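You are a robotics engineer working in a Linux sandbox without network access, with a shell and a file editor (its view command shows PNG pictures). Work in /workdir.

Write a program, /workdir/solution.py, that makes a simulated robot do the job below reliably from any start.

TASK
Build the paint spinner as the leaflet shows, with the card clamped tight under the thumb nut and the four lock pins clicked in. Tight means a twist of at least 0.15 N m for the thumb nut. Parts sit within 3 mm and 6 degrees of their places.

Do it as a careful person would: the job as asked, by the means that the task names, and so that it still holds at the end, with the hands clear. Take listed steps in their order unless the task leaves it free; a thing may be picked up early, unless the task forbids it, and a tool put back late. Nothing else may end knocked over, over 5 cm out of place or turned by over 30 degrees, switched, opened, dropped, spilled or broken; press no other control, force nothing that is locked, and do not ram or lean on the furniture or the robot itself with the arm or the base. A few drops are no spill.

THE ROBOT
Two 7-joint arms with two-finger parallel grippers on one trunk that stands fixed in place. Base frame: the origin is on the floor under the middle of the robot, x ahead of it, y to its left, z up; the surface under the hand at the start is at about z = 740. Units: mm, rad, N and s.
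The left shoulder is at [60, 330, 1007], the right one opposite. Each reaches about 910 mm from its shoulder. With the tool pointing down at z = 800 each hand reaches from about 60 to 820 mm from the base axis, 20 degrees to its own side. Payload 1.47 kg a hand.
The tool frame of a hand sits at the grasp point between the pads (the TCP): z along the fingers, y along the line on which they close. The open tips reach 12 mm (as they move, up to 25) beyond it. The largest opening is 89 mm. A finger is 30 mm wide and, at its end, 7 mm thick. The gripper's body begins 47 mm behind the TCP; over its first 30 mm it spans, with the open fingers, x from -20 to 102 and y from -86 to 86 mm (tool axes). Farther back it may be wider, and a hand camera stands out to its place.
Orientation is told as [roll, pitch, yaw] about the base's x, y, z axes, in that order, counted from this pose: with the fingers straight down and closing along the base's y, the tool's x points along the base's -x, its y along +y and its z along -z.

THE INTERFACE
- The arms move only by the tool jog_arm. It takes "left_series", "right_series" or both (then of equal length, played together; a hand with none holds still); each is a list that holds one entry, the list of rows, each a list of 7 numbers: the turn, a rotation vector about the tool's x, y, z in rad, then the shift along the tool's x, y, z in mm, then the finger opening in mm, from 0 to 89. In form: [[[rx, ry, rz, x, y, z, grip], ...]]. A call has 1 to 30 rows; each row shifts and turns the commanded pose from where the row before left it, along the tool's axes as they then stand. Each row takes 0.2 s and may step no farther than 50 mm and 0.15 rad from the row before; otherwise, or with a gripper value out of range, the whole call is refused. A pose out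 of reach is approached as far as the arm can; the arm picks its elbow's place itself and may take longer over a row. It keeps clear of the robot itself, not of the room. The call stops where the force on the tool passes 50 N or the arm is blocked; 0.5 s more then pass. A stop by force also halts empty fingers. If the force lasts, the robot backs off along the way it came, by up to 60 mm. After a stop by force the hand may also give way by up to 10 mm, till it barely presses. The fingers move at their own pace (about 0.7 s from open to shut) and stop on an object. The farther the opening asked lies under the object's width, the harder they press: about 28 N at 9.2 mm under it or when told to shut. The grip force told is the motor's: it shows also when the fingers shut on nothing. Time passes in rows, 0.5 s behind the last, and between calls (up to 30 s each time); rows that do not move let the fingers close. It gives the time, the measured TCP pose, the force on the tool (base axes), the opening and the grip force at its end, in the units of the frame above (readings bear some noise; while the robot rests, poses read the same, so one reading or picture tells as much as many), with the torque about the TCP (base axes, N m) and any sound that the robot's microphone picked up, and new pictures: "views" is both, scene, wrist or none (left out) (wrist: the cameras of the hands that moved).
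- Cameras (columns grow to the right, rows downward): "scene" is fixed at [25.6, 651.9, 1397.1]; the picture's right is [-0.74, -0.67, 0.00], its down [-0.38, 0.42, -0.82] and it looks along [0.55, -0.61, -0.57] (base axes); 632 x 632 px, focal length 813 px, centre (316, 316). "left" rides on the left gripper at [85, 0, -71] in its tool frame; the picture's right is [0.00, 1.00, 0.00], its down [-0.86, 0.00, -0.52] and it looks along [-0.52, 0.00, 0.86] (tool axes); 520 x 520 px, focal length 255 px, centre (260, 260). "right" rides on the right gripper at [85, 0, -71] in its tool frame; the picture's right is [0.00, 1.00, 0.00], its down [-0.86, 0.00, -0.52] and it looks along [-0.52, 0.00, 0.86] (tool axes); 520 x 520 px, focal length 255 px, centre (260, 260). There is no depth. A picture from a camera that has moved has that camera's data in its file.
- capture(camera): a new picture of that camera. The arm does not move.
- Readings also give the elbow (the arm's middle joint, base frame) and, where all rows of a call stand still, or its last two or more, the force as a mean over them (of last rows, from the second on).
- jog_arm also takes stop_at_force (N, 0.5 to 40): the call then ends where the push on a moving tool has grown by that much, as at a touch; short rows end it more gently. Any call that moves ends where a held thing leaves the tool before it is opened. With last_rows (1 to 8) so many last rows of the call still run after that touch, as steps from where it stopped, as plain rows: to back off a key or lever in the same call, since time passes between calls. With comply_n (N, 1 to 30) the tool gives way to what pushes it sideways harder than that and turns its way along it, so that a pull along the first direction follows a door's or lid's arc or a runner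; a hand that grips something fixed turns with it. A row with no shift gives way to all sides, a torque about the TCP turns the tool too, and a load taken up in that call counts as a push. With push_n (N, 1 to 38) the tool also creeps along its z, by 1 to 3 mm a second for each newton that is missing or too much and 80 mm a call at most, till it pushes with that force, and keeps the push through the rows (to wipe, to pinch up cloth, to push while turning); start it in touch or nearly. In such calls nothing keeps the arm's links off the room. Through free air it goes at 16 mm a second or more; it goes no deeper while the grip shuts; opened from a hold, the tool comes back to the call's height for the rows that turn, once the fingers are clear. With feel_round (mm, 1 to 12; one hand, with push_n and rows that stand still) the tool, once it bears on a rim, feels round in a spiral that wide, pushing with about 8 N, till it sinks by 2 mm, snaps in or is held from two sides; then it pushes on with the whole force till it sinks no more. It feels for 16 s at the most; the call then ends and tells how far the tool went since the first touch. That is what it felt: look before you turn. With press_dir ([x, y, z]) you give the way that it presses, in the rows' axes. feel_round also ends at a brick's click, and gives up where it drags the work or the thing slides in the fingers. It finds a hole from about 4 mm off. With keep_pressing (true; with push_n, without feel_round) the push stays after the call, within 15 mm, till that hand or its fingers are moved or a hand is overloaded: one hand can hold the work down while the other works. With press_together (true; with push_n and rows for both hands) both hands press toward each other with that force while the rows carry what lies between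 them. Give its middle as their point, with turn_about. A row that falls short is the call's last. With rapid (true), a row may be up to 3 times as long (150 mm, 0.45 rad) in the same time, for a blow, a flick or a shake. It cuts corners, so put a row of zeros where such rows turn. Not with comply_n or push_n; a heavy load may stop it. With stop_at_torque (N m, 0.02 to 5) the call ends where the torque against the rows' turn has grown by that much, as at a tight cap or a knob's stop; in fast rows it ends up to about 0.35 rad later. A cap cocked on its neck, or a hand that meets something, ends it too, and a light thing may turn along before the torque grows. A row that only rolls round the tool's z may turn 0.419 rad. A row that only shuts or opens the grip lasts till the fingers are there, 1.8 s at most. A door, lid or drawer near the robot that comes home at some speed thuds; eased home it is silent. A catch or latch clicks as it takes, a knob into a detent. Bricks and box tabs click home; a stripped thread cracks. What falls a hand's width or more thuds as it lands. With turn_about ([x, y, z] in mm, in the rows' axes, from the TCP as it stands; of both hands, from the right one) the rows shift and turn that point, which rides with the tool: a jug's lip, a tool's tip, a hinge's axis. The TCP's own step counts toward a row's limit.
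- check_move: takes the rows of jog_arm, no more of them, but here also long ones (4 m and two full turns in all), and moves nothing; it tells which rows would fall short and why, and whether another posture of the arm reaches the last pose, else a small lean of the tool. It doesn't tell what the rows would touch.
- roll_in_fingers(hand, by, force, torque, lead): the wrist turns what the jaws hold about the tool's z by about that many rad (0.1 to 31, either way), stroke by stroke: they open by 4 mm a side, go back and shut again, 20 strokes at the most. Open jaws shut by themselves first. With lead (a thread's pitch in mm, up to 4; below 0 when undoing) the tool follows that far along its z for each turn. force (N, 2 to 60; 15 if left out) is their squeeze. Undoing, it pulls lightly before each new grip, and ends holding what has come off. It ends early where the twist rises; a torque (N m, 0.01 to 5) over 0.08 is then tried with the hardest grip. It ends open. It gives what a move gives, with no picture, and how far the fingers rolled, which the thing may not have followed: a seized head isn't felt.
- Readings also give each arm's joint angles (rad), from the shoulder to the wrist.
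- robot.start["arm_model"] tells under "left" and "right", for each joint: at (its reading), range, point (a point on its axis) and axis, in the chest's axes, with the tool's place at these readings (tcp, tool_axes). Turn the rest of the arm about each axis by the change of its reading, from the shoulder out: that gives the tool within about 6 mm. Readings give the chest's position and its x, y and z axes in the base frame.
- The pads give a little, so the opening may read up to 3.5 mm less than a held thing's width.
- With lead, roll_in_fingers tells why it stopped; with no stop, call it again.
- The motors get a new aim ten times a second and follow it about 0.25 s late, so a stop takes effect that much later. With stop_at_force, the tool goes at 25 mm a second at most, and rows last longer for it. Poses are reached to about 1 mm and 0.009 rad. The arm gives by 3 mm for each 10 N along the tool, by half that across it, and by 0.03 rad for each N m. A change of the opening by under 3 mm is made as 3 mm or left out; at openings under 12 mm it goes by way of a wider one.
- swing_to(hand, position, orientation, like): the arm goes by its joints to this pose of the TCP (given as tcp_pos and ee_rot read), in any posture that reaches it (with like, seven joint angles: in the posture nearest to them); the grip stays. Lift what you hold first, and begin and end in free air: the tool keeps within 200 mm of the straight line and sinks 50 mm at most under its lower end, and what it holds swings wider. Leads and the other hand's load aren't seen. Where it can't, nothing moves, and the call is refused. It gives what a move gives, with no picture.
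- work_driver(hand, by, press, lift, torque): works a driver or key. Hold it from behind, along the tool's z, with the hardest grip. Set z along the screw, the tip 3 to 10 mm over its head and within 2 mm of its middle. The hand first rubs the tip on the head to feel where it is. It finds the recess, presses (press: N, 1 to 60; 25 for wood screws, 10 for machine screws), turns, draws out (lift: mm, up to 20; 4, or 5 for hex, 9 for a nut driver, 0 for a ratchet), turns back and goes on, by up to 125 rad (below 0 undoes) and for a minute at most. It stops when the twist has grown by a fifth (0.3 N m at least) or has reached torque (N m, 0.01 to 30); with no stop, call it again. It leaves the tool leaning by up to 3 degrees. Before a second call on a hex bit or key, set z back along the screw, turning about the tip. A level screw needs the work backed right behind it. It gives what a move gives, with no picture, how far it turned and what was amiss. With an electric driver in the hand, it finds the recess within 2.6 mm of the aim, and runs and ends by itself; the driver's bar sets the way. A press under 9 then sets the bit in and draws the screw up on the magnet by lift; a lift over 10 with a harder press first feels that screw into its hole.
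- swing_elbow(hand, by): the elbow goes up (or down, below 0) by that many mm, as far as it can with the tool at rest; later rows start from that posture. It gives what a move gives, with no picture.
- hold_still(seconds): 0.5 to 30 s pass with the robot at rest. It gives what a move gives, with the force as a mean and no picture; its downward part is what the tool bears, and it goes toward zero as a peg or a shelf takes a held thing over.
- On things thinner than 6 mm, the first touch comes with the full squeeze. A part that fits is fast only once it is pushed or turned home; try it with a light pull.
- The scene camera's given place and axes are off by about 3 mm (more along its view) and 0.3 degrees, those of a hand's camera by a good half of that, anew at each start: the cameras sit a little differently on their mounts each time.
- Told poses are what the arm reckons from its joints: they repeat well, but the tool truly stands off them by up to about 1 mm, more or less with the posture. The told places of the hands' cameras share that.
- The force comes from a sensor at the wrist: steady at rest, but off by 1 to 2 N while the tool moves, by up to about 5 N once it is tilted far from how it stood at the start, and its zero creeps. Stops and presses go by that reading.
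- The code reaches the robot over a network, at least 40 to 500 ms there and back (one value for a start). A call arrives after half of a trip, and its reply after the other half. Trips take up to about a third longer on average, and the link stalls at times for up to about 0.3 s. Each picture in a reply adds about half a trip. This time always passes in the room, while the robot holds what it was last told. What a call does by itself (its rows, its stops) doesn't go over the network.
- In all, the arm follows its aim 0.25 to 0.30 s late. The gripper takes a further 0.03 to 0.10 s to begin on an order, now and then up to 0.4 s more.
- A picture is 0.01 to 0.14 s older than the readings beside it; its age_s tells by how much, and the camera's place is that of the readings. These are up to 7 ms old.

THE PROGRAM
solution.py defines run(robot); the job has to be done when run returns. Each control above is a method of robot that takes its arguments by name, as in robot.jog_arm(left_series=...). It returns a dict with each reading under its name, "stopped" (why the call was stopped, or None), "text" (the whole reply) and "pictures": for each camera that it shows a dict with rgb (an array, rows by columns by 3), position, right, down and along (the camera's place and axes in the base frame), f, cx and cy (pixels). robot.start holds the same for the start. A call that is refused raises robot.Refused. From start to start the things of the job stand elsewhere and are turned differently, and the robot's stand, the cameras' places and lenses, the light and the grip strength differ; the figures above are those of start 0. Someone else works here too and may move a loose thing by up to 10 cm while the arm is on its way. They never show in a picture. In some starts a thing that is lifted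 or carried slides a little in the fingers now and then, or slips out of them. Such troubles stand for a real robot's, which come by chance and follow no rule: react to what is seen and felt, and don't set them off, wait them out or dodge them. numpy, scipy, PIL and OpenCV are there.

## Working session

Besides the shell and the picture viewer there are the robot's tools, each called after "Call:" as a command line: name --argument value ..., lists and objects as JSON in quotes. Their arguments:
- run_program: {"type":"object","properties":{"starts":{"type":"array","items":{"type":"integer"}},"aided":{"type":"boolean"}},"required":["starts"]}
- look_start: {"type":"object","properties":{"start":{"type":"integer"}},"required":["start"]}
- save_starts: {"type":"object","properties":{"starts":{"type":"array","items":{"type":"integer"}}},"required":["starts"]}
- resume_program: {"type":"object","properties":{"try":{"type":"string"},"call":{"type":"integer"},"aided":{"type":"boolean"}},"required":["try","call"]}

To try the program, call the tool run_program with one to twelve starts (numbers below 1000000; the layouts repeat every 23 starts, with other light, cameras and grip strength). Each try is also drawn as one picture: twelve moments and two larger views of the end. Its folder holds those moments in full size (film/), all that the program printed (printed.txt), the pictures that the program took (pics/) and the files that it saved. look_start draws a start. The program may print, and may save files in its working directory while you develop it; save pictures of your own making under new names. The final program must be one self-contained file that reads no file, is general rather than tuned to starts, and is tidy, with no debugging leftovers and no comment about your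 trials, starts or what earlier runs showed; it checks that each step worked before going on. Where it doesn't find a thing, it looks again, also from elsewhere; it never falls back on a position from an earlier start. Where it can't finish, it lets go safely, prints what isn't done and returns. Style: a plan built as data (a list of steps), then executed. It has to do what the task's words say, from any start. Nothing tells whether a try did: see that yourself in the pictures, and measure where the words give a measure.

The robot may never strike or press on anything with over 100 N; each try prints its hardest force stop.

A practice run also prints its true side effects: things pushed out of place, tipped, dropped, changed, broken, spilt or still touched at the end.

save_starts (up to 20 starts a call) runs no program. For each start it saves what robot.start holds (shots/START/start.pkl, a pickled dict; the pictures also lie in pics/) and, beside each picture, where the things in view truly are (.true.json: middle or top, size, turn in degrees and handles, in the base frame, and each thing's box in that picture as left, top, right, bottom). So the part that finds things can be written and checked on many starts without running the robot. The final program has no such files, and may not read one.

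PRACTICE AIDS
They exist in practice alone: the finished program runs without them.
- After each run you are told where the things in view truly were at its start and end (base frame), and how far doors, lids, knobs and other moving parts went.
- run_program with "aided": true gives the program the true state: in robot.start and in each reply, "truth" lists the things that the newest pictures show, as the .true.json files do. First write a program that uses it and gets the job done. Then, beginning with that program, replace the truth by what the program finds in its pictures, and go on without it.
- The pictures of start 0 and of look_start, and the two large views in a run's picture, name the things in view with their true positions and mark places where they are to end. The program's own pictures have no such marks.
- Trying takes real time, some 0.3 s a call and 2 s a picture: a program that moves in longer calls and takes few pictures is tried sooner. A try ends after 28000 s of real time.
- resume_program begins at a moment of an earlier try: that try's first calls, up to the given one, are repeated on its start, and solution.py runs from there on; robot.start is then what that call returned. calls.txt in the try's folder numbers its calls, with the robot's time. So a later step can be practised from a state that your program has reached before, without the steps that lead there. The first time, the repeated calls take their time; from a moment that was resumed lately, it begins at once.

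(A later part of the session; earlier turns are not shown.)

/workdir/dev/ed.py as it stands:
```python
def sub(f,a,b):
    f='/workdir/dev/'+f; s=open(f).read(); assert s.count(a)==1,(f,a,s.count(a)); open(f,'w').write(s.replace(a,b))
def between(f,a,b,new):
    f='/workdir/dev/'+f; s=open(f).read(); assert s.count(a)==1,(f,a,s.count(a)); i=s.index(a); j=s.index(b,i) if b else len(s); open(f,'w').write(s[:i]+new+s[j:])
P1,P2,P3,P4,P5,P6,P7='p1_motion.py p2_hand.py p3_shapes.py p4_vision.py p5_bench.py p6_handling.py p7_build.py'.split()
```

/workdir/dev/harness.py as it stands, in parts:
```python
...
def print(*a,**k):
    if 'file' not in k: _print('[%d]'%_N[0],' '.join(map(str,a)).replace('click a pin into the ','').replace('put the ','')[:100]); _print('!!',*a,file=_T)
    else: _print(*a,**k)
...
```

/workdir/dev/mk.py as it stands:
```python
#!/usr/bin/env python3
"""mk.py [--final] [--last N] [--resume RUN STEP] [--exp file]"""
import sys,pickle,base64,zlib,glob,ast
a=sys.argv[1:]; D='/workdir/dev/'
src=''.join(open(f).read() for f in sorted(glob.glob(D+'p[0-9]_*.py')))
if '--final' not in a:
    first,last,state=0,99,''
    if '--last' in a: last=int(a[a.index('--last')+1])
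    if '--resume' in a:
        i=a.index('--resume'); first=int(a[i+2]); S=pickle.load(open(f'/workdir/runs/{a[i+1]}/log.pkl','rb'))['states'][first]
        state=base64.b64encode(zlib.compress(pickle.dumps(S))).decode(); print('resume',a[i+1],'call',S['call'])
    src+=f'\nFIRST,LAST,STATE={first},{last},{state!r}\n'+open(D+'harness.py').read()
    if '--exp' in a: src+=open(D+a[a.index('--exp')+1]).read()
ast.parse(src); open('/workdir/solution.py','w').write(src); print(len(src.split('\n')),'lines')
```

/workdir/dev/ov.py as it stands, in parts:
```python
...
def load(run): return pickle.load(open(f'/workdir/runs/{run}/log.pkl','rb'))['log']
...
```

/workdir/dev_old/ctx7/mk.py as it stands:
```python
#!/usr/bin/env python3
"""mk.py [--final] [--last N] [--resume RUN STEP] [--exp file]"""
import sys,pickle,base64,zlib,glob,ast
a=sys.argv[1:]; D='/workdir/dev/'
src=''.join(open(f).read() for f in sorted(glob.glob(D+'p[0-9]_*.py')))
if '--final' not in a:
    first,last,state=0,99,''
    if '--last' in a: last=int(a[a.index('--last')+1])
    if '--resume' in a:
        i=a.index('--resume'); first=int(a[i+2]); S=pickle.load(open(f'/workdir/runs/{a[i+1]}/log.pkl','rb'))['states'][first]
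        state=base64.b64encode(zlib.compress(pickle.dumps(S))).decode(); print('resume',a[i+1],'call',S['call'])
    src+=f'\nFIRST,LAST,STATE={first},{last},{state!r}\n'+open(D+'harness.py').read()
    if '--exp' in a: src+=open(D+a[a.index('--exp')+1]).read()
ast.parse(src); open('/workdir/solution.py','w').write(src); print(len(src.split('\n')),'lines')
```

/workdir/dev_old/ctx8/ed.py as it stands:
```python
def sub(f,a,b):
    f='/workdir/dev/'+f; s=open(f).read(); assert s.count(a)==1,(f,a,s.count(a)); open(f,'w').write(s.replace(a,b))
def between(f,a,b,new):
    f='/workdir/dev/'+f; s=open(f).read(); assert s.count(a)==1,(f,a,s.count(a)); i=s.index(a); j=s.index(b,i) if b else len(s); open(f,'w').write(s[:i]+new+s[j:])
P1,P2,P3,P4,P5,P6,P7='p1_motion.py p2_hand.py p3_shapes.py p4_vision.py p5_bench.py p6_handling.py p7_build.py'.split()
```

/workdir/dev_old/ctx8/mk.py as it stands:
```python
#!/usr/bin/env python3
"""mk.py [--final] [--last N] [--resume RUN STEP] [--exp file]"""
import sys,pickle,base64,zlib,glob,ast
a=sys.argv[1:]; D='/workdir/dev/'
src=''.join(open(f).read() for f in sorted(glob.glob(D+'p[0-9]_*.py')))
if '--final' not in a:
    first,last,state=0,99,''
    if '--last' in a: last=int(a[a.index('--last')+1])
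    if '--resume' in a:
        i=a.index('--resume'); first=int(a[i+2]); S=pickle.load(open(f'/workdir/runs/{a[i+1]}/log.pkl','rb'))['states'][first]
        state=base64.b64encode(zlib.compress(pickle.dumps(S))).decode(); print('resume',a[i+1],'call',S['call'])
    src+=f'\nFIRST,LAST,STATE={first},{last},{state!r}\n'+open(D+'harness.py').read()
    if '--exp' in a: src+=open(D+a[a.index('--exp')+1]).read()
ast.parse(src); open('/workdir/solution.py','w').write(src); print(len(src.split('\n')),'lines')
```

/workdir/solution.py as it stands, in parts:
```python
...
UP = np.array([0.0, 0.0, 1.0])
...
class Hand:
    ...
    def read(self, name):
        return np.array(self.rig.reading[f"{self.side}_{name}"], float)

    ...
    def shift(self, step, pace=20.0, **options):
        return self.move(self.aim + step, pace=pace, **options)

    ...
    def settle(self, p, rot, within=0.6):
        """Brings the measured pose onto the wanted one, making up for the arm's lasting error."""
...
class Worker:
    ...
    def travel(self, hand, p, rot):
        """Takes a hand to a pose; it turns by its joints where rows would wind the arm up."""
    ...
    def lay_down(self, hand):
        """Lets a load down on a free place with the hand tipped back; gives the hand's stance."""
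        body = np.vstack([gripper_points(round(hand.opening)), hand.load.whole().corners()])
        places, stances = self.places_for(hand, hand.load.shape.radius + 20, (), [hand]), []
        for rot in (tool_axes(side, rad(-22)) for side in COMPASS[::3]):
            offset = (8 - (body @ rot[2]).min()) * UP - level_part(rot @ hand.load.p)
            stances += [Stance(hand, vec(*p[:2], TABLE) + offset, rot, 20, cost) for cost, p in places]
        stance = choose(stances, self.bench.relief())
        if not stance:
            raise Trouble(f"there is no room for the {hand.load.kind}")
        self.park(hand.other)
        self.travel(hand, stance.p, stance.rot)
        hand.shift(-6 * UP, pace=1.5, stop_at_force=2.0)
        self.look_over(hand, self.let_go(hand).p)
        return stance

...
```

Call:
run_program --starts '[99,102,103,104]' --aided true

```text
start 99: the program ran to its end; ended at 147 s after 102 calls; force stops 0; side effects: none; picture: runs/059_start99/film.png
truly, at the start (base frame, mm): spinner base middle [602.0, 65.0, 768.0], turned -91.0 degrees; drip tub middle [653.0, 231.0, 755.0], turned -14.0 degrees; thrust bearing middle [705.0, 466.0, 745.0], turned -11.0 degrees; spinner platter middle [487.0, 481.0, 757.0], turned -53.0 degrees; spin card middle [457.0, -68.0, 759.0], turned -88.0 degrees; splash collar middle [612.0, -118.0, 759.0], turned -84.0 degrees; thumb nut middle [376.0, -63.0, 747.0], turned 11.0 degrees; lock pin middle [520.0, 173.0, 747.0], turned 25.0 degrees; lock pin middle [425.0, -268.0, 747.0], turned -21.0 degrees; lock pin middle [484.0, -220.0, 747.0], turned -46.0 degrees; lock pin middle [720.0, -18.0, 747.0], turned -54.0 degrees; pin holder middle [455.0, 100.0, 748.0], turned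 -90.0 degrees; platter rest middle [455.0, 275.0, 749.0], turned -90.0 degrees; card rest middle [457.0, -68.0, 749.0], turned -88.0 degrees
truly, at the end (base frame, mm): spinner base middle [602.0, 65.0, 768.0], turned -91.0 degrees; drip tub middle [653.0, 231.0, 755.0], turned -14.0 degrees; thrust bearing middle [705.0, 466.0, 745.0], turned -11.0 degrees; spinner platter middle [487.0, 481.0, 757.0], turned -53.0 degrees; spin card middle [457.0, -68.0, 759.0], turned -88.0 degrees; splash collar middle [612.0, -118.0, 759.0], turned -84.0 degrees; thumb nut middle [644.0, -404.0, 747.0], turned -13.0 degrees; lock pin middle [520.0, 173.0, 747.0], turned 25.0 degrees; lock pin middle [425.0, -268.0, 747.0], turned -21.0 degrees; lock pin middle [484.0, -220.0, 747.0], turned -46.0 degrees; platter rest middle [455.0, 275.0, 749.0], turned -90.0 degrees; pin holder middle [455.0, 100.0, 748.0], turned -90.0 degrees; card rest middle [457.0, -68.0, 749.0], turned -88.0 degrees; paint pot middle [930.0, -420.0, 784.0], turned -70.0 degrees; spinner leaflet middle [866.0, 187.0, 873.0], turned -91.0 degrees
[101] after flip [('thumb nut', [644.0, -404.0, 747.0], 0)] ['nut']
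[101] The paint spinner is built.
calls 101 time 146.3

start 102: the program ran to its end; ended at 144 s after 104 calls; force stops 0; side effects: none; picture: runs/059_start102/film.png
truly, at the start (base frame, mm): spinner base middle [610.0, -17.0, 768.0], turned -100.0 degrees; drip tub middle [656.0, 330.0, 755.0], turned -30.0 degrees; thrust bearing middle [603.0, 127.0, 745.0], turned 86.0 degrees; spinner platter middle [481.0, 371.0, 757.0], turned -114.0 degrees; spin card middle [574.0, -212.0, 759.0], turned -97.0 degrees; splash collar middle [751.0, -235.0, 759.0], turned -136.0 degrees; thumb nut middle [430.0, -66.0, 747.0], turned -47.0 degrees; lock pin middle [674.0, 108.0, 747.0], turned 7.0 degrees; lock pin middle [710.0, 72.0, 747.0], turned 26.0 degrees; lock pin middle [719.0, -95.0, 747.0], turned -141.0 degrees; lock pin middle [448.0, 26.0, 747.0], turned 124.0 degrees; card rest middle [574.0, -212.0, 749.0], turned -97.0 degrees; platter rest middle [505.0, 175.0, 749.0], turned -90.0 degrees; pin holder middle [505.0, 0.0, 748.0], turned -90.0 degrees
truly, at the end (base frame, mm): spinner base middle [610.0, -17.0, 768.0], turned -100.0 degrees; drip tub middle [656.0, 330.0, 755.0], turned -30.0 degrees; thrust bearing middle [603.0, 127.0, 745.0], turned 86.0 degrees; spinner platter middle [481.0, 371.0, 757.0], turned -114.0 degrees; spin card middle [574.0, -212.0, 759.0], turned -97.0 degrees; splash collar middle [751.0, -235.0, 759.0], turned -136.0 degrees; thumb nut middle [539.0, -457.0, 748.0], turned -47.0 degrees; lock pin middle [719.0, -95.0, 747.0], turned -141.0 degrees; lock pin middle [448.0, 26.0, 747.0], turned 124.0 degrees; card rest middle [574.0, -212.0, 749.0], turned -97.0 degrees; platter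 rest middle [505.0, 175.0, 749.0], turned -90.0 degrees
[104] after flip [('thumb nut', [539.0, -457.0, 748.0], 180)] ['nut']
[104] The paint spinner is built.
calls 104 time 143.8

start 103: the program ran to its end; ended at 139 s after 96 calls; force stops 0; side effects: none; picture: runs/059_start103/film.png
truly, at the start (base frame, mm): spinner base middle [638.0, 26.0, 768.0], turned -25.0 degrees; drip tub middle [668.0, 390.0, 755.0], turned -141.0 degrees; thrust bearing middle [532.0, 354.0, 745.0], turned 59.0 degrees; spinner platter middle [448.0, 204.0, 757.0], turned 3.0 degrees; spin card middle [564.0, -192.0, 759.0], turned -99.0 degrees; splash collar middle [742.0, -267.0, 759.0], turned 155.0 degrees; thumb nut middle [447.0, -175.0, 747.0], turned -104.0 degrees; lock pin middle [725.0, 149.0, 747.0], turned -102.0 degrees; lock pin middle [694.0, -137.0, 747.0], turned -44.0 degrees; lock pin middle [569.0, 153.0, 747.0], turned 8.0 degrees; lock pin middle [433.0, 5.0, 747.0], turned -82.0 degrees; platter rest middle [505.0, 225.0, 749.0], turned -90.0 degrees; pin holder middle [505.0, 50.0, 748.0], turned -90.0 degrees; card rest middle [564.0, -192.0, 749.0], turned -99.0 degrees
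truly, at the end (base frame, mm): spinner base middle [638.0, 26.0, 768.0], turned -25.0 degrees; drip tub middle [668.0, 390.0, 755.0], turned -141.0 degrees; thrust bearing middle [532.0, 354.0, 745.0], turned 59.0 degrees; spinner platter middle [448.0, 204.0, 757.0], turned 3.0 degrees; spin card middle [564.0, -192.0, 759.0], turned -99.0 degrees; splash collar middle [742.0, -267.0, 759.0], turned 155.0 degrees; thumb nut middle [534.0, -440.0, 748.0], turned -12.0 degrees; lock pin middle [725.0, 149.0, 747.0], turned -102.0 degrees; lock pin middle [694.0, -137.0, 747.0], turned -44.0 degrees; lock pin middle [569.0, 153.0, 747.0], turned 8.0 degrees; lock pin middle [433.0, 5.0, 747.0], turned -82.0 degrees; platter rest middle [505.0, 225.0, 749.0], turned -90.0 degrees; card rest middle [564.0, -192.0, 749.0], turned -99.0 degrees; pin holder middle [505.0, 50.0, 748.0], turned -90.0 degrees
[96] after flip [('thumb nut', [534.0, -440.0, 748.0], 180)] ['nut']
[96] The paint spinner is built.
calls 96 time 138.4

start 104: the program ran to its end; ended at 110 s after 78 calls; force stops 0; side effects: none; picture: runs/059_start104/film.png
truly, at the start (base frame, mm): spinner base middle [559.0, -119.0, 768.0], turned 175.0 degrees; drip tub middle [663.0, 151.0, 755.0], turned -19.0 degrees; thrust bearing middle [544.0, 123.0, 745.0], turned 160.0 degrees; spinner platter middle [395.0, 229.0, 757.0], turned 42.0 degrees; spin card middle [401.0, -283.0, 759.0], turned -79.0 degrees; splash collar middle [617.0, -288.0, 759.0], turned -94.0 degrees; thumb nut middle [509.0, -391.0, 747.0], turned -72.0 degrees; lock pin middle [399.0, -113.0, 747.0], turned -33.0 degrees; lock pin middle [513.0, 214.0, 747.0], turned 170.0 degrees; lock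 pin middle [518.0, 77.0, 747.0], turned 74.0 degrees; lock pin middle [690.0, -85.0, 747.0], turned -131.0 degrees; platter rest middle [455.0, 75.0, 749.0], turned -90.0 degrees; card rest middle [401.0, -283.0, 749.0], turned -79.0 degrees; pin holder middle [455.0, -100.0, 748.0], turned -90.0 degrees
truly, at the end (base frame, mm): spinner base middle [559.0, -119.0, 768.0], turned 175.0 degrees; drip tub middle [663.0, 151.0, 755.0], turned -19.0 degrees; thrust bearing middle [544.0, 123.0, 745.0], turned 160.0 degrees; spinner platter middle [395.0, 229.0, 757.0], turned 42.0 degrees; spin card middle [401.0, -283.0, 759.0], turned -79.0 degrees; splash collar middle [617.0, -288.0, 759.0], turned -94.0 degrees; thumb nut middle [523.0, -461.0, 748.0], turned -121.0 degrees; lock pin middle [399.0, -113.0, 747.0], turned -33.0 degrees; lock pin middle [513.0, 214.0, 747.0], turned 170.0 degrees; lock pin middle [518.0, 77.0, 747.0], turned 74.0 degrees; lock pin middle [690.0, -85.0, 747.0], turned -131.0 degrees; card rest middle [401.0, -283.0, 749.0], turned -79.0 degrees; platter rest middle [455.0, 75.0, 749.0], turned -90.0 degrees; pin holder middle [455.0, -100.0, 748.0], turned -90.0 degrees
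[78] after flip [('thumb nut', [523.0, -461.0, 748.0], 180)] ['nut']
[78] The paint spinner is built.
calls 78 time 110.1
```

```bash
cd /workdir; sed -n '/look #7/,$p' runs/059_start99/trace.txt | sed 's/ T\[[^]]*\]//; s/ F\[[^]]*\]//; s/ q\[[^]]*\]//' | cut -c1-170 | head -70; python3 - <<'EOF'
import pickle
L=pickle.load(open('/workdir/runs/059_start99/log.pkl','rb'))
for k in L['log'] if 'log' in L else L[list(L)[0]]:
    if isinstance(k,dict): print(k['call'],k['by'],[(t['centre'],t['tilt'],t['yaw']) for t in k['truth'] or [] if 'nut' in t['name']])
EOF
```

```text
  look #7 call 52 right
   53 88s r approach>travel>follow p[ 458.8 -375.2  816.5] w41.7 
  look #8 call 55 right
     fit measure nut on edge p[ 460.63 -374.09  740.  ] moved [ 0.42 -0.12  0.  ] turned 2.9 tilt 0.0 q0.78
     fit measure nut on edge p[ 460.7  -374.17  740.  ] moved [-0.24  0.41  0.  ] turned 2.9 tilt 0.0 q0.78
     fit lies_otherwise nut p[ 454.95 -374.62  740.  ] moved [-1.27 -0.51  0.  ] turned 0.0 tilt 0.0 q0.39 err [-6.1 -0.6 -8.8] tilt90
   56 90s r set_aside>take>settle p[ 460.6 -373.6  815.1] w41.7 
   57 92s r take_for>set_aside>take p[ 458.6 -374.8  770.3] w41.7 
   58 93s r set_aside>take>settle p[ 460.8 -374.3  770.6] w41.7 
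   59 95s r set_aside>take>set_grip p[ 460.6 -374.3  771.4] w32.8 
  look #9 call 61 right
     fit note_load nut on edge p[ 460.08 -374.33  740.  ] moved [-0.62 -0.03  0.  ] turned 0.0 tilt 0.0 q0.31
   62 97s r set_aside>take>shift p[ 460.9 -374.5  793.1] w32.8 
   63 100s r set_down>travel>follow p[ 546.7 -409.1  801.1] w32.5 
  look #10 call 65 right
     fit check_load nut on edge p[ 546.34 -408.97  771.01] moved [-0.    0.03  1.51] turned 0.0 tilt 0.1 q0.83
     fit check_load nut on edge p[ 546.34 -408.97  770.99] moved [-0.    0.03  4.49] turned 0.0 tilt 0.1 q0.83
     fit check_load nut on edge p[ 546.33 -408.99  770.92] moved [-0.    0.01  7.42] turned 0.0 tilt 0.1 q0.74
     fit check_load nut on edge p[ 546.34 -409.    760.5 ] moved [0. 0. 0.] turned 0.0 tilt 0.1 q0.00
   66 102s r put_aside>set_down>settle p[ 548.  -407.6  793.4] w32.5 
   67 104s r put_aside>set_down>shift p[ 547.6 -407.8  777. ] w32.5 
   68 106s r put_aside>set_down>shift p[ 547.7 -407.8  770.3] w32.5 stopped in row 7 (right hand): F; 
   69 107s r set_down>let_go>set_grip p[ 547.7 -407.8  770.2] w42.8 
   70 108s r set_down>let_go>shift p[ 547.3 -407.8  810.4] w42.8 
   71 110s r approach>travel>follow p[ 540.2 -407.3  812.2] w42.8 
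   72 111s r approach>travel>follow p[ 524.3 -408.   815.2] w42.8 
   73 113s r approach>travel>follow p[ 508.4 -407.5  818. ] w42.8 
   74 114s r approach>travel>follow p[ 500.4 -407.7  819.6] w42.8 
   75 115s r approach>travel>follow p[ 500.5 -407.6  819.7] w42.8 right hand out of reach, approached as far as the arm can: row 1
  look #11 call 77 right
     fit measure nut on edge p[ 547.68 -401.96  740.  ] moved [-0.06  5.84  0.  ] turned 1.2 tilt 0.0 q0.82
     fit measure nut on edge p[ 547.68 -401.95  740.  ] moved [-0.05  0.3   0.  ] turned 1.1 tilt 0.0 q0.82
     fit lies_otherwise nut p[ 544.77 -402.49  740.  ] moved [-4.38 -0.55  0.  ] turned 0.0 tilt 0.0 q0.26 err [-3.2 -0.5 -8.8] tilt90
   78 118s r take_for>take>settle p[ 501.5 -400.7  819.7] w42.8 
   79 121s r turn_over>take_for>take p[ 541.7 -402.3  774.9] w42.8 
   80 122s r take_for>take>set_grip p[ 541.5 -402.2  775. ] w31.1 
  look #12 call 82 right
     fit note_load nut on edge p[ 547.63 -402.32  739.96] moved [-0.04 -0.   -0.04] turned 0.0 tilt 0.0 q0.95
   83 124s r take_for>take>shift p[ 541.5 -402.3  796.8] w31.1 
   84 126s r travel>swing_over>follow p[ 541.1 -401.6  835. ] w31.1 
   85 128s r travel>swing_over>follow p[ 541.4 -402.4  892.3] w31.1 
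   86 129s r travel>swing_over>follow p[ 542.  -402.   951.1] w31.1 
   87 130s r travel>swing_over>follow p[ 541.9 -402.   950.9] w31.1 
   88 133s r lay_down>travel>follow p[ 568.8 -405.8  832.5] w31.1 
   89 134s r lay_down>travel>follow p[ 570.3 -406.6  818.3] w31.1 right hand out of reach, approached as far as the arm can: row 1 (row 1: joint 1, 6 at its end (1 is at 
   90 135s r lay_down>travel>follow p[ 570.6 -406.5  819.3] w31.1 right hand out of reach, approached as far as the arm can: row 1
   91 136s r lay_down>travel>follow p[ 569.7 -405.2  816.3] w31.1 right hand out of reach, approached as far as the arm can: row 1 (row 1: joint 1, 6 at its end (1 is at 
   92 137s r lay_down>travel>follow p[ 569.6 -406.6  816.1] w31.1 right hand out of reach, approached as far as the arm can: row 1
   93 138s r turn_over>lay_down>shift p[ 569.8 -406.6  810. ] w31.1 
   94 139s r lay_down>let_go>set_grip p[ 569.8 -406.3  809.9] w41.7 
   95 140s r lay_down>let_go>shift p[ 570.1 -406.3  818.4] w41.7 right hand out of reach, approached as far as the arm can: row 2 (row 2: joint 1, 6 at its end (1 is at t
   96 141s r look_over>travel>follow p[ 570.  -406.5  818.3] w41.7 
   97 142s r look_over>travel>follow p[ 570.  -406.5  818.3] w41.7 right hand out of reach, approached as far as the arm can: row 1
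   98 144s r look_over>travel>follow p[ 560.5 -407.3  845.1] w41.7 
   99 145s r look_over>travel>follow p[ 524.6 -406.7  950.3] w41.7 
  look #13 call 101 right
!! after flip [('thumb nut', [644.0, -404.0, 747.0], 0)] ['nut']
== end 1 ok=True call 101 t=146 real 75
   site [550.  60. 740.]
!! The paint spinner is built.
11 ['carry_out', 'survey'] [([376.0, -63.0, 747.0], 0, 11.0)]
14 ['carry_out', 'survey'] [([376.0, -63.0, 747.0], 0, 11.0)]
23 ['carry_out', 'survey'] [([376.0, -63.0, 747.0], 0, 11.0)]
26 ['carry_out', 'survey'] [([376.0, -63.0, 747.0], 0, 11.0)]
32 ['_both', 'choose_site'] [([376.0, -63.0, 747.0], 0, 11.0)]
38 ['approach', 'sight'] [([376.0, -63.0, 747.0], 0, 11.0)]
42 ['take', 'note_load'] [([376.0, -62.0, 748.0], 0, 12.0)]
52 ['lay_down', 'look_over'] [([461.0, -374.0, 756.0], 90, 90.0)]
55 ['approach', 'sight'] [([461.0, -374.0, 756.0], 90, 90.0)]
61 ['take', 'note_load'] [([461.0, -374.0, 757.0], 90, 90.0)]
65 ['put_aside', 'set_down'] [([546.0, -409.0, 787.0], 90, 89.0)]
77 ['approach', 'sight'] [([548.0, -402.0, 756.0], 90, -92.0)]
82 ['take', 'note_load'] [([548.0, -402.0, 756.0], 90, -92.0)]
101 ['lay_down', 'look_over'] [([644.0, -404.0, 747.0], 0, -13.0)]
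```

```bash
cd /workdir/dev; cat > _e.py <<'EOF'
from ed import *
sub(P6,'''        self.travel(hand, stance.p, stance.rot)
        hand.shift(-6 * UP, pace=1.5, stop_at_force=2.0)
''','''        self.travel(hand, stance.p, stance.rot)
        hand.settle(stance.p, stance.rot, within=2.0)
        hand.shift(-6 * UP, pace=1.5, stop_at_force=2.0)
''')
EOF
python3 _e.py; cd ..; cat > dev/chk.sh <<'XEOF'
cd /workdir; python3 dev/mk.py --final; awk 'length>110{print FILENAME": "FNR": "length}' solution.py; python3 - <<'EOF'
import ast,re,builtins,symtable
s=open('/workdir/solution.py').read(); t=ast.parse(s)
names=[n.name for n in ast.walk(t) if isinstance(n,(ast.FunctionDef,ast.ClassDef))]
for n in t.body:
    if isinstance(n,ast.Assign): names+=[x.id for x in ast.walk(n.targets[0]) if isinstance(x,ast.Name)]
    if isinstance(n,(ast.Import,ast.ImportFrom)): names+= [a.asname or a.name for a in n.names]
print('unused',[n for n in set(names) if len(re.findall(r'\b'+n+r'\b',s))<2])
ns={}; exec(compile(s,'s','exec'),ns)
def walk(tb):
    for y in tb.get_symbols():
        if y.is_global() and y.is_referenced() and y.get_name() not in ns and not hasattr(builtins,y.get_name()): print('undefined',y.get_name(),tb.get_name())
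    for c in tb.get_children(): walk(c)
walk(symtable.symtable(s,'s','exec'))
EOF
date
XEOF
sh dev/chk.sh; cp solution.py final_v2.py
```

```text
2368 lines
unused []
undefined i top
undefined solid top
undefined flat top
undefined upset top
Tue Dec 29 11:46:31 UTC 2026
```

Call:
run_program --starts '[108,109,110,111,112,113,114,115,116,117,118,119]' --aided false

```text
start 108: the program ran to its end; ended at 1230 s after 806 calls; force stops 0; side effects: none; picture: runs/060_start108/film.png
truly, at the start (base frame, mm): spinner base middle [691.0, 154.0, 768.0], turned -97.0 degrees; drip tub middle [771.0, 402.0, 755.0], turned -68.0 degrees; thrust bearing middle [601.0, 512.0, 745.0], turned 148.0 degrees; spinner platter middle [510.0, 282.0, 765.0], turned -96.0 degrees; spin card middle [490.0, -67.0, 759.0], turned -79.0 degrees; splash collar middle [686.0, -32.0, 759.0], turned 125.0 degrees; thumb nut middle [517.0, -217.0, 747.0], turned 60.0 degrees; lock pin middle [576.0, 173.0, 747.0], turned -84.0 degrees; lock pin middle [436.0, 119.0, 747.0], turned 45.0 degrees; lock pin middle [515.0, 446.0, 747.0], turned 131.0 degrees; lock pin middle [604.0, -247.0, 747.0], turned -57.0 degrees; platter rest middle [508.0, 256.0, 749.0], turned -126.0 degrees; card rest middle [490.0, -67.0, 749.0], turned -79.0 degrees; pin holder middle [505.0, 100.0, 748.0], turned -90.0 degrees
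truly, at the end (base frame, mm): spinner base middle [624.0, 2.0, 768.0], turned -90.0 degrees; drip tub middle [623.0, 2.0, 777.0], turned -90.0 degrees; spinner platter middle [623.0, 2.0, 801.0], turned -151.0 degrees; spin card middle [623.0, 2.0, 802.0], turned -82.0 degrees; splash collar middle [623.0, 2.0, 806.0], turned 180.0 degrees; thumb nut middle [623.0, 2.0, 810.0], turned 33.0 degrees; lock pin middle [566.0, -55.0, 797.0], turned 28.0 degrees; lock pin middle [566.0, 59.0, 797.0], turned 28.0 degrees; lock pin middle [681.0, -55.0, 797.0], turned 20.0 degrees; lock pin middle [680.0, 59.0, 797.0], turned -46.0 degrees; pin holder middle [505.0, 100.0, 748.0], turned -90.0 degrees; card rest middle [489.0, -70.0, 749.0], turned -80.0 degrees; platter rest middle [508.0, 256.0, 749.0], turned -126.0 degrees
stand the base there: the right hand was stopped: stopped in row 8 (right hand): the held thing left the tool; the commanded pose is now the measured one
click a pin into the near right lug: the right hand was stopped: stopped in row 11 (right hand): the held thing left the tool; the commanded pose is now the measured one
click a pin into the near right lug: the left hand was stopped: stopped in row 2 (left hand): the held thing left the tool; the commanded pose is now the measured one
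click a pin into the near right lug: the pin does not lie as it seemed
The paint spinner is built.

start 109: the program ran to its end; ended at 1275 s after 738 calls; force stops 0; side effects: none; picture: runs/060_start109/film.png
truly, at the start (base frame, mm): spinner base middle [716.0, 47.0, 768.0], turned -19.0 degrees; drip tub middle [730.0, 346.0, 755.0], turned -2.0 degrees; thrust bearing middle [609.0, 458.0, 745.0], turned 162.0 degrees; spinner platter middle [565.0, 337.0, 757.0], turned 81.0 degrees; spin card middle [551.0, -66.0, 759.0], turned -101.0 degrees; splash collar middle [834.0, -149.0, 759.0], turned -156.0 degrees; thumb nut middle [670.0, -190.0, 747.0], turned -177.0 degrees; lock pin middle [658.0, 162.0, 747.0], turned -175.0 degrees; lock pin middle [594.0, -229.0, 747.0], turned -23.0 degrees; lock pin middle [653.0, 241.0, 747.0], turned 94.0 degrees; lock pin middle [575.0, 207.0, 747.0], turned 42.0 degrees; card rest middle [551.0, -66.0, 749.0], turned -101.0 degrees; pin holder middle [555.0, 100.0, 748.0], turned -90.0 degrees; platter rest middle [555.0, 275.0, 749.0], turned -90.0 degrees
truly, at the end (base frame, mm): spinner base middle [505.0, -210.0, 768.0], turned -90.0 degrees; drip tub middle [505.0, -210.0, 777.0], turned 0.0 degrees; spinner platter middle [505.0, -210.0, 801.0], turned 98.0 degrees; spin card middle [505.0, -210.0, 802.0], turned -139.0 degrees; splash collar middle [504.0, -210.0, 806.0], turned -90.0 degrees; thumb nut middle [505.0, -210.0, 810.0], turned 148.0 degrees; lock pin middle [447.0, -153.0, 797.0], turned 43.0 degrees; lock pin middle [562.0, -152.0, 797.0], turned -27.0 degrees; lock pin middle [562.0, -267.0, 797.0], turned 40.0 degrees; lock pin middle [448.0, -267.0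, 797.0], turned -29.0 degrees; pin holder middle [555.0, 100.0, 748.0], turned -90.0 degrees; card rest middle [552.0, -67.0, 749.0], turned -99.0 degrees; platter rest middle [555.0, 275.0, 749.0], turned -90.0 degrees
stand the base there: the base slipped out of the fingers
stand the base there: the base slipped out of the fingers
The paint spinner is built.

start 110: the program ran to its end; ended at 1254 s after 759 calls; force stops 0; side effects: none; picture: runs/060_start110/film.png
truly, at the start (base frame, mm): spinner base middle [760.0, 75.0, 768.0], turned 121.0 degrees; drip tub middle [707.0, 362.0, 755.0], turned 120.0 degrees; thrust bearing middle [500.0, 432.0, 745.0], turned -173.0 degrees; spinner platter middle [531.0, 334.0, 757.0], turned -156.0 degrees; spin card middle [555.0, -125.0, 759.0], turned -90.0 degrees; splash collar middle [758.0, -175.0, 759.0], turned 180.0 degrees; thumb nut middle [463.0, -177.0, 747.0], turned -38.0 degrees; lock pin middle [595.0, -218.0, 747.0], turned -163.0 degrees; lock pin middle [471.0, -74.0, 747.0], turned -34.0 degrees; lock pin middle [699.0, -43.0, 747.0], turned -154.0 degrees; lock pin middle [615.0, 36.0, 747.0], turned 166.0 degrees; card rest middle [555.0, -125.0, 749.0], turned -90.0 degrees; platter rest middle [555.0, 225.0, 749.0], turned -90.0 degrees; pin holder middle [555.0, 50.0, 748.0], turned -90.0 degrees
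truly, at the end (base frame, mm): spinner base middle [645.0, 1.0, 768.0], turned -180.0 degrees; drip tub middle [645.0, 1.0, 777.0], turned 91.0 degrees; spinner platter middle [645.0, 1.0, 801.0], turned 162.0 degrees; spin card middle [646.0, 1.0, 802.0], turned -104.0 degrees; splash collar middle [645.0, 1.0, 806.0], turned -179.0 degrees; thumb nut middle [645.0, 1.0, 810.0], turned -53.0 degrees; lock pin middle [702.0, 59.0, 797.0], turned -45.0 degrees; lock pin middle [587.0, 58.0, 797.0], turned 8.0 degrees; lock pin middle [589.0, -57.0, 797.0], turned -167.0 degrees; lock pin middle [703.0, -55.0, 797.0], turned 61.0 degrees; card rest middle [555.0, -127.0, 749.0], turned -91.0 degrees; platter rest middle [551.0, 229.0, 749.0], turned -88.0 degrees; pin holder middle [555.0, 50.0, 748.0], turned -90.0 degrees
stand the base there: the base is not where it was
put the platter on the bearing: the left hand was stopped: stopped in row 10 (left hand): the held thing left the tool; the commanded pose is now the measured one
click a pin into the far left lug: the right hand was stopped: stopped in row 14 (right hand): the held thing left the tool; the commanded pose is now the measured one
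The paint spinner is built.

start 111: the program ran to its end; ended at 1237 s after 736 calls; force stops 0; side effects: none; picture: runs/060_start111/film.png
truly, at the start (base frame, mm): spinner base middle [733.0, 91.0, 768.0], turned 103.0 degrees; drip tub middle [766.0, 319.0, 755.0], turned -54.0 degrees; thrust bearing middle [863.0, 130.0, 745.0], turned 129.0 degrees; spinner platter middle [571.0, 192.0, 758.0], turned 2.0 degrees; spin card middle [692.0, -110.0, 759.0], turned -93.0 degrees; splash collar middle [845.0, -158.0, 759.0], turned -103.0 degrees; thumb nut middle [582.0, -319.0, 747.0], turned 100.0 degrees; lock pin middle [557.0, 301.0, 747.0], turned 49.0 degrees; lock pin middle [593.0, -94.0, 747.0], turned -121.0 degrees; lock pin middle [701.0, -292.0, 747.0], turned -13.0 degrees; lock pin middle [550.0, -218.0, 747.0], turned 167.0 degrees; platter rest middle [605.0, 224.0, 749.0], turned -87.0 degrees; pin holder middle [605.0, 50.0, 748.0], turned -90.0 degrees; card rest middle [692.0, -110.0, 749.0], turned -93.0 degrees
truly, at the end (base frame, mm): spinner base middle [551.0, -80.0, 768.0], turned 89.0 degrees; drip tub middle [552.0, -80.0, 777.0], turned -91.0 degrees; spinner platter middle [552.0, -80.0, 801.0], turned -28.0 degrees; spin card middle [553.0, -79.0, 802.0], turned -78.0 degrees; splash collar middle [552.0, -80.0, 806.0], turned -1.0 degrees; thumb nut middle [552.0, -80.0, 810.0], turned 111.0 degrees; lock pin middle [608.0, -138.0, 797.0], turned 1.0 degrees; lock pin middle [610.0, -23.0, 797.0], turned -31.0 degrees; lock pin middle [495.0, -22.0, 797.0], turned 27.0 degrees; lock pin middle [493.0, -136.0, 797.0], turned -47.0 degrees; platter rest middle [606.0, 225.0, 749.0],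 turned -88.0 degrees; pin holder middle [605.0, 50.0, 748.0], turned -90.0 degrees; card rest middle [691.0, -112.0, 749.0], turned -94.0 degrees
click a pin into the far right lug: the pin is not where it was
The paint spinner is built.

start 112: the program ran to its end; ended at 1065 s after 663 calls; force stops 0; side effects: none; picture: runs/060_start112/film.png
truly, at the start (base frame, mm): spinner base middle [704.0, 16.0, 768.0], turned 105.0 degrees; drip tub middle [690.0, 347.0, 755.0], turned -84.0 degrees; thrust bearing middle [489.0, 37.0, 745.0], turned -167.0 degrees; spinner platter middle [506.0, 154.0, 757.0], turned 68.0 degrees; spin card middle [601.0, -161.0, 759.0], turned -98.0 degrees; splash collar middle [771.0, -277.0, 759.0], turned 35.0 degrees; thumb nut middle [737.0, -131.0, 747.0], turned 1.0 degrees; lock pin middle [474.0, 262.0, 747.0], turned 172.0 degrees; lock pin middle [548.0, -317.0, 747.0], turned 6.0 degrees; lock pin middle [802.0, -102.0, 747.0], turned -141.0 degrees; lock pin middle [482.0, -246.0, 747.0], turned 29.0 degrees; platter rest middle [557.0, 176.0, 749.0], turned -90.0 degrees; pin holder middle [555.0, 0.0, 748.0], turned -90.0 degrees; card rest middle [601.0, -161.0, 749.0], turned -98.0 degrees
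truly, at the end (base frame, mm): spinner base middle [640.0, 0.0, 768.0], turned 90.0 degrees; drip tub middle [640.0, 0.0, 777.0], turned -89.0 degrees; spinner platter middle [641.0, 0.0, 801.0], turned 35.0 degrees; spin card middle [641.0, 0.0, 802.0], turned -109.0 degrees; splash collar middle [640.0, 0.0, 806.0], turned 91.0 degrees; thumb nut middle [641.0, 0.0, 810.0], turned -21.0 degrees; lock pin middle [698.0, -57.0, 797.0], turned 46.0 degrees; lock pin middle [582.0, 57.0, 797.0], turned 26.0 degrees; lock pin middle [584.0, -58.0, 797.0], turned -42.0 degrees; lock pin middle [697.0, 58.0, 797.0], turned -45.0 degrees; platter rest middle [557.0, 176.0, 749.0], turned -90.0 degrees; card rest middle [600.0, -163.0, 749.0], turned -96.0 degrees; pin holder middle [555.0, 0.0, 748.0], turned -90.0 degrees
The paint spinner is built.

start 113: the program ran to its end; ended at 951 s after 636 calls; force stops 0; side effects: none; picture: runs/060_start113/film.png
truly, at the start (base frame, mm): spinner base middle [611.0, -34.0, 768.0], turned -67.0 degrees; drip tub middle [647.0, 173.0, 755.0], turned 169.0 degrees; thrust bearing middle [600.0, 335.0, 745.0], turned -98.0 degrees; spinner platter middle [434.0, 236.0, 757.0], turned 98.0 degrees; spin card middle [455.0, -211.0, 759.0], turned -115.0 degrees; splash collar middle [651.0, -329.0, 759.0], turned -17.0 degrees; thumb nut middle [375.0, -320.0, 747.0], turned 13.0 degrees; lock pin middle [358.0, -120.0, 747.0], turned 83.0 degrees; lock pin middle [422.0, 58.0, 747.0], turned 54.0 degrees; lock pin middle [412.0, -434.0, 747.0], turned -28.0 degrees; lock pin middle [468.0, -306.0, 747.0], turned -26.0 degrees; platter rest middle [455.0, 125.0, 749.0], turned -90.0 degrees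; card rest middle [455.0, -211.0, 749.0], turned -115.0 degrees; pin holder middle [455.0, -50.0, 748.0], turned -90.0 degrees; spinner leaflet middle [893.0, -44.0, 873.0], turned -95.0 degrees
truly, at the end (base frame, mm): spinner base middle [550.0, 1.0, 768.0], turned -90.0 degrees; drip tub middle [550.0, 1.0, 777.0], turned -180.0 degrees; spinner platter middle [550.0, 0.0, 801.0], turned 59.0 degrees; spin card middle [550.0, 0.0, 802.0], turned -162.0 degrees; splash collar middle [550.0, 1.0, 807.0], turned 0.0 degrees; thumb nut middle [550.0, 0.0, 810.0], turned 3.0 degrees; lock pin middle [492.0, 58.0, 797.0], turned 14.0 degrees; lock pin middle [607.0, 59.0, 797.0], turned -44.0 degrees; lock pin middle [465.0, -3.0, 763.0], turned -54.0 degrees; card rest middle [455.0, -210.0, 749.0], turned -116.0 degrees; platter rest middle [455.0, 125.0, 749.0], turned -90.0 degrees; pin holder middle [455.0, -50.0, 748.0], turned -90.0 degrees
click a pin into the near left lug: the left hand was stopped: stopped in row 18 (left hand): the held thing left the tool; the commanded pose is now the measured one
click a pin into the near right lug: no hand can get at a pin
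click a pin into the near right lug: no hand can get at a pin
click a pin into the near right lug: no hand can get at a pin
click a pin into the near right lug: no hand can get at a pin
click a pin into the near right lug: no hand can get at a pin
click a pin into the near right lug: no hand can get at a pin
click a pin into the near right lug: no hand can get at a pin
click a pin into the near right lug: no hand can get at a pin
Not done: click a pin into the near right lug; take the hands away

start 114: the program ran to its end; ended at 1094 s after 704 calls; force stops 0; side effects: none; picture: runs/060_start114/film.png
truly, at the start (base frame, mm): spinner base middle [662.0, -3.0, 768.0], turned 97.0 degrees; drip tub middle [687.0, 225.0, 755.0], turned -2.0 degrees; thrust bearing middle [763.0, 351.0, 745.0], turned 63.0 degrees; spinner platter middle [500.0, 426.0, 757.0], turned -167.0 degrees; spin card middle [465.0, -90.0, 759.0], turned -89.0 degrees; splash collar middle [750.0, -204.0, 759.0], turned 61.0 degrees; thumb nut middle [569.0, -212.0, 747.0], turned -67.0 degrees; lock pin middle [789.0, 4.0, 747.0], turned -47.0 degrees; lock pin middle [430.0, 108.0, 747.0], turned -173.0 degrees; lock pin middle [429.0, -7.0, 747.0], turned -39.0 degrees; lock pin middle [496.0, -223.0, 747.0], turned 172.0 degrees; platter rest middle [505.0, 225.0, 749.0], turned -90.0 degrees; pin holder middle [505.0, 50.0, 748.0], turned -90.0 degrees; card rest middle [465.0, -90.0, 749.0], turned -89.0 degrees; spinner leaflet middle [962.0, 30.0, 873.0], turned -91.0 degrees
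truly, at the end (base frame, mm): spinner base middle [596.0, 0.0, 768.0], turned 89.0 degrees; drip tub middle [595.0, 0.0, 777.0], turned 0.0 degrees; spinner platter middle [595.0, 0.0, 801.0], turned 146.0 degrees; spin card middle [596.0, 0.0, 802.0], turned -75.0 degrees; splash collar middle [595.0, 0.0, 806.0], turned 90.0 degrees; thumb nut middle [595.0, 0.0, 810.0], turned -72.0 degrees; lock pin middle [538.0, -57.0, 797.0], turned -47.0 degrees; lock pin middle [652.0, -58.0, 797.0], turned 50.0 degrees; lock pin middle [539.0, 58.0, 797.0], turned 27.0 degrees; lock pin middle [653.0, 57.0, 797.0], turned -47.0 degrees; card rest middle [464.0, -93.0, 749.0], turned -91.0 degrees; platter rest middle [505.0, 225.0, 749.0], turned -90.0 degrees; pin holder middle [505.0, 50.0, 748.0], turned -90.0 degrees
The paint spinner is built.

start 115: the program ran to its end; ended at 1201 s after 743 calls; force stops 0; side effects: none; picture: runs/060_start115/film.png
truly, at the start (base frame, mm): spinner base middle [703.0, -13.0, 768.0], turned -8.0 degrees; drip tub middle [736.0, 238.0, 755.0], turned -9.0 degrees; thrust bearing middle [594.0, -88.0, 745.0], turned -36.0 degrees; spinner platter middle [525.0, 309.0, 757.0], turned 142.0 degrees; spin card middle [536.0, -204.0, 759.0], turned -71.0 degrees; splash collar middle [743.0, -207.0, 759.0], turned -75.0 degrees; thumb nut middle [425.0, -183.0, 747.0], turned -18.0 degrees; lock pin middle [597.0, -41.0, 747.0], turned 59.0 degrees; lock pin middle [804.0, 14.0, 747.0], turned -4.0 degrees; lock pin middle [611.0, -310.0, 747.0], turned 108.0 degrees; lock pin middle [499.0, 202.0, 747.0], turned -105.0 degrees; platter rest middle [505.0, 125.0, 749.0], turned -90.0 degrees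; card rest middle [536.0, -204.0, 749.0], turned -71.0 degrees; pin holder middle [505.0, -50.0, 748.0], turned -90.0 degrees
truly, at the end (base frame, mm): spinner base middle [599.0, 80.0, 768.0], turned 0.0 degrees; drip tub middle [599.0, 79.0, 777.0], turned -91.0 degrees; spinner platter middle [599.0, 80.0, 801.0], turned 117.0 degrees; spin card middle [599.0, 79.0, 802.0], turned -61.0 degrees; splash collar middle [599.0, 79.0, 806.0], turned -1.0 degrees; thumb nut middle [599.0, 80.0, 810.0], turned -17.0 degrees; lock pin middle [542.0, 137.0, 797.0], turned 12.0 degrees; lock pin middle [541.0, 23.0, 797.0], turned -13.0 degrees; lock pin middle [657.0, 136.0, 797.0], turned -46.0 degrees; lock pin middle [656.0, 22.0, 797.0], turned 45.0 degrees; platter rest middle [505.0, 125.0, 749.0], turned -90.0 degrees; card rest middle [536.0, -207.0, 749.0], turned -72.0 degrees; pin holder middle [505.0, -50.0, 748.0], turned -90.0 degrees
put the bearing on the spindle: the bearing is not where it was
The paint spinner is built.

start 116: the program ran to its end; ended at 1133 s after 724 calls; force stops 0; side effects: none; picture: runs/060_start116/film.png
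truly, at the start (base frame, mm): spinner base middle [663.0, -125.0, 768.0], turned -176.0 degrees; drip tub middle [706.0, 91.0, 755.0], turned 66.0 degrees; thrust bearing middle [562.0, -41.0, 745.0], turned -128.0 degrees; spinner platter middle [507.0, 226.0, 757.0], turned -31.0 degrees; spin card middle [511.0, -272.0, 759.0], turned -86.0 degrees; splash collar middle [726.0, -357.0, 759.0], turned -179.0 degrees; thumb nut middle [417.0, -256.0, 747.0], turned -31.0 degrees; lock pin middle [702.0, -28.0, 747.0], turned -72.0 degrees; lock pin middle [487.0, 9.0, 747.0], turned -47.0 degrees; lock pin middle [606.0, -473.0, 747.0], turned 133.0 degrees; lock pin middle [573.0, -414.0, 747.0], turned 152.0 degrees; card rest middle [511.0, -272.0, 749.0], turned -86.0 degrees; platter rest middle [505.0, 75.0, 749.0], turned -90.0 degrees; pin holder middle [505.0, -100.0, 748.0], turned -90.0 degrees
truly, at the end (base frame, mm): spinner base middle [590.0, -49.0, 768.0], turned 180.0 degrees; drip tub middle [590.0, -49.0, 777.0], turned 0.0 degrees; spinner platter middle [590.0, -49.0, 801.0], turned -75.0 degrees; spin card middle [590.0, -48.0, 802.0], turned -69.0 degrees; splash collar middle [590.0, -49.0, 806.0], turned -180.0 degrees; thumb nut middle [590.0, -49.0, 810.0], turned -47.0 degrees; lock pin middle [532.0, 8.0, 797.0], turned 13.0 degrees; lock pin middle [533.0, -107.0, 797.0], turned -43.0 degrees; lock pin middle [647.0, 9.0, 797.0], turned -43.0 degrees; lock pin middle [648.0, -106.0, 797.0], turned 61.0 degrees; pin holder middle [505.0, -100.0, 748.0], turned -90.0 degrees; platter rest middle [505.0, 75.0, 749.0], turned -90.0 degrees; card rest middle [510.0, -273.0, 749.0], turned -88.0 degrees
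The paint spinner is built.

start 117: the program ran to its end; ended at 1091 s after 718 calls; force stops 0; side effects: none; picture: runs/060_start117/film.png
truly, at the start (base frame, mm): spinner base middle [683.0, -37.0, 768.0], turned 179.0 degrees; drip tub middle [650.0, 194.0, 755.0], turned 92.0 degrees; thrust bearing middle [451.0, -145.0, 745.0], turned 70.0 degrees; spinner platter middle [457.0, 126.0, 758.0], turned -112.0 degrees; spin card middle [494.0, -241.0, 759.0], turned -87.0 degrees; splash collar middle [576.0, -412.0, 759.0], turned -48.0 degrees; thumb nut middle [664.0, -144.0, 747.0], turned 18.0 degrees; lock pin middle [457.0, 295.0, 747.0], turned 97.0 degrees; lock pin middle [591.0, -152.0, 747.0], turned -16.0 degrees; lock pin middle [419.0, -99.0, 747.0], turned 8.0 degrees; lock pin middle [615.0, -213.0, 747.0], turned 2.0 degrees; platter rest middle [505.0, 125.0, 749.0], turned -90.0 degrees; pin holder middle [505.0, -50.0, 748.0], turned -90.0 degrees; card rest middle [494.0, -241.0, 749.0], turned -87.0 degrees
truly, at the end (base frame, mm): spinner base middle [595.0, 2.0, 768.0], turned -180.0 degrees; drip tub middle [595.0, 2.0, 777.0], turned 89.0 degrees; spinner platter middle [594.0, 2.0, 801.0], turned -111.0 degrees; spin card middle [595.0, 2.0, 802.0], turned -57.0 degrees; splash collar middle [595.0, 2.0, 806.0], turned -1.0 degrees; thumb nut middle [594.0, 2.0, 810.0], turned 14.0 degrees; lock pin middle [651.0, -56.0, 797.0], turned 20.0 degrees; lock pin middle [652.0, 59.0, 797.0], turned 14.0 degrees; lock pin middle [538.0, 60.0, 797.0], turned 53.0 degrees; lock pin middle [537.0, -55.0, 797.0], turned -43.0 degrees; platter rest middle [505.0, 125.0, 749.0], turned -90.0 degrees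; card rest middle [494.0, -242.0, 749.0], turned -88.0 degrees; pin holder middle [505.0, -50.0, 748.0], turned -90.0 degrees
click a pin into the far left lug: the pin slipped out of the fingers
click a pin into the far left lug: the pin does not lie as it seemed
The paint spinner is built.

start 118: the program ran to its end; ended at 1327 s after 751 calls; force stops 0; side effects: none; picture: runs/060_start118/film.png
truly, at the start (base frame, mm): spinner base middle [607.0, 115.0, 768.0], turned -11.0 degrees; drip tub middle [703.0, 304.0, 755.0], turned 2.0 degrees; thrust bearing middle [575.0, 447.0, 745.0], turned 50.0 degrees; spinner platter middle [499.0, 383.0, 757.0], turned 90.0 degrees; spin card middle [475.0, -138.0, 759.0], turned -118.0 degrees; splash collar middle [658.0, -142.0, 759.0], turned -32.0 degrees; thumb nut middle [526.0, -66.0, 747.0], turned -161.0 degrees; lock pin middle [383.0, 213.0, 747.0], turned 134.0 degrees; lock pin middle [368.0, -270.0, 747.0], turned 7.0 degrees; lock pin middle [708.0, 107.0, 747.0], turned -7.0 degrees; lock pin middle [393.0, 87.0, 747.0], turned -147.0 degrees; card rest middle [475.0, -138.0, 749.0], turned -118.0 degrees; platter rest middle [455.0, 225.0, 749.0], turned -90.0 degrees; pin holder middle [455.0, 50.0, 748.0], turned -90.0 degrees
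truly, at the end (base frame, mm): spinner base middle [566.0, 50.0, 768.0], turned 0.0 degrees; drip tub middle [566.0, 50.0, 777.0], turned -1.0 degrees; spinner platter middle [566.0, 50.0, 801.0], turned 18.0 degrees; spin card middle [565.0, 49.0, 802.0], turned -166.0 degrees; splash collar middle [565.0, 50.0, 806.0], turned -2.0 degrees; thumb nut middle [566.0, 50.0, 810.0], turned 97.0 degrees; lock pin middle [624.0, 106.0, 797.0], turned -46.0 degrees; lock pin middle [507.0, -6.0, 797.0], turned -28.0 degrees; lock pin middle [510.0, 108.0, 797.0], turned -20.0 degrees; lock pin middle [621.0, -9.0, 797.0], turned -150.0 degrees; card rest middle [475.0, -140.0, 749.0], turned -117.0 degrees; platter rest middle [455.0, 225.0, 749.0], turned -90.0 degrees; pin holder middle [455.0, 50.0, 748.0], turned -90.0 degrees
put the platter on the bearing: the left hand was stopped: stopped in row 6 (left hand): the held thing left the tool; the commanded pose is now the measured one
click a pin into the far left lug: the left hand was stopped: stopped in row 8 (left hand): the held thing left the tool; the commanded pose is now the measured one
The paint spinner is built.

start 119: the program ran to its end; ended at 1403 s after 836 calls; force stops 0; side effects: none; picture: runs/060_start119/film.png
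truly, at the start (base frame, mm): spinner base middle [732.0, -47.0, 768.0], turned 76.0 degrees; drip tub middle [734.0, 129.0, 755.0], turned -94.0 degrees; thrust bearing middle [729.0, 290.0, 745.0], turned 140.0 degrees; spinner platter middle [687.0, 325.0, 757.0], turned -81.0 degrees; spin card middle [494.0, -178.0, 759.0], turned -69.0 degrees; splash collar middle [742.0, -245.0, 759.0], turned 169.0 degrees; thumb nut middle [525.0, -341.0, 747.0], turned -138.0 degrees; lock pin middle [481.0, 254.0, 747.0], turned 41.0 degrees; lock pin middle [616.0, -3.0, 747.0], turned -146.0 degrees; lock pin middle [618.0, 148.0, 747.0], turned -31.0 degrees; lock pin middle [602.0, -299.0, 747.0], turned -40.0 degrees; card rest middle [494.0, -178.0, 749.0], turned -69.0 degrees; pin holder middle [555.0, 0.0, 748.0], turned -90.0 degrees
truly, at the end (base frame, mm): spinner base middle [646.0, 1.0, 768.0], turned -180.0 degrees; drip tub middle [646.0, 2.0, 777.0], turned 0.0 degrees; spinner platter middle [646.0, 1.0, 801.0], turned -105.0 degrees; spin card middle [646.0, 1.0, 802.0], turned 14.0 degrees; splash collar middle [646.0, 2.0, 806.0], turned -180.0 degrees; thumb nut middle [646.0, 1.0, 810.0], turned -111.0 degrees; lock pin middle [703.0, -55.0, 797.0], turned 46.0 degrees; lock pin middle [702.0, 59.0, 797.0], turned -60.0 degrees; lock pin middle [589.0, -56.0, 797.0], turned -28.0 degrees; lock pin middle [588.0, 58.0, 797.0], turned 28.0 degrees; card rest middle [493.0, -177.0, 749.0], turned -70.0 degrees; platter rest middle [555.0, 175.0, 749.0], turned -90.0 degrees; pin holder middle [555.0, 0.0, 748.0], turned -90.0 degrees
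put the splash collar on the tub: the collar is not where it was
The paint spinner is built.
```

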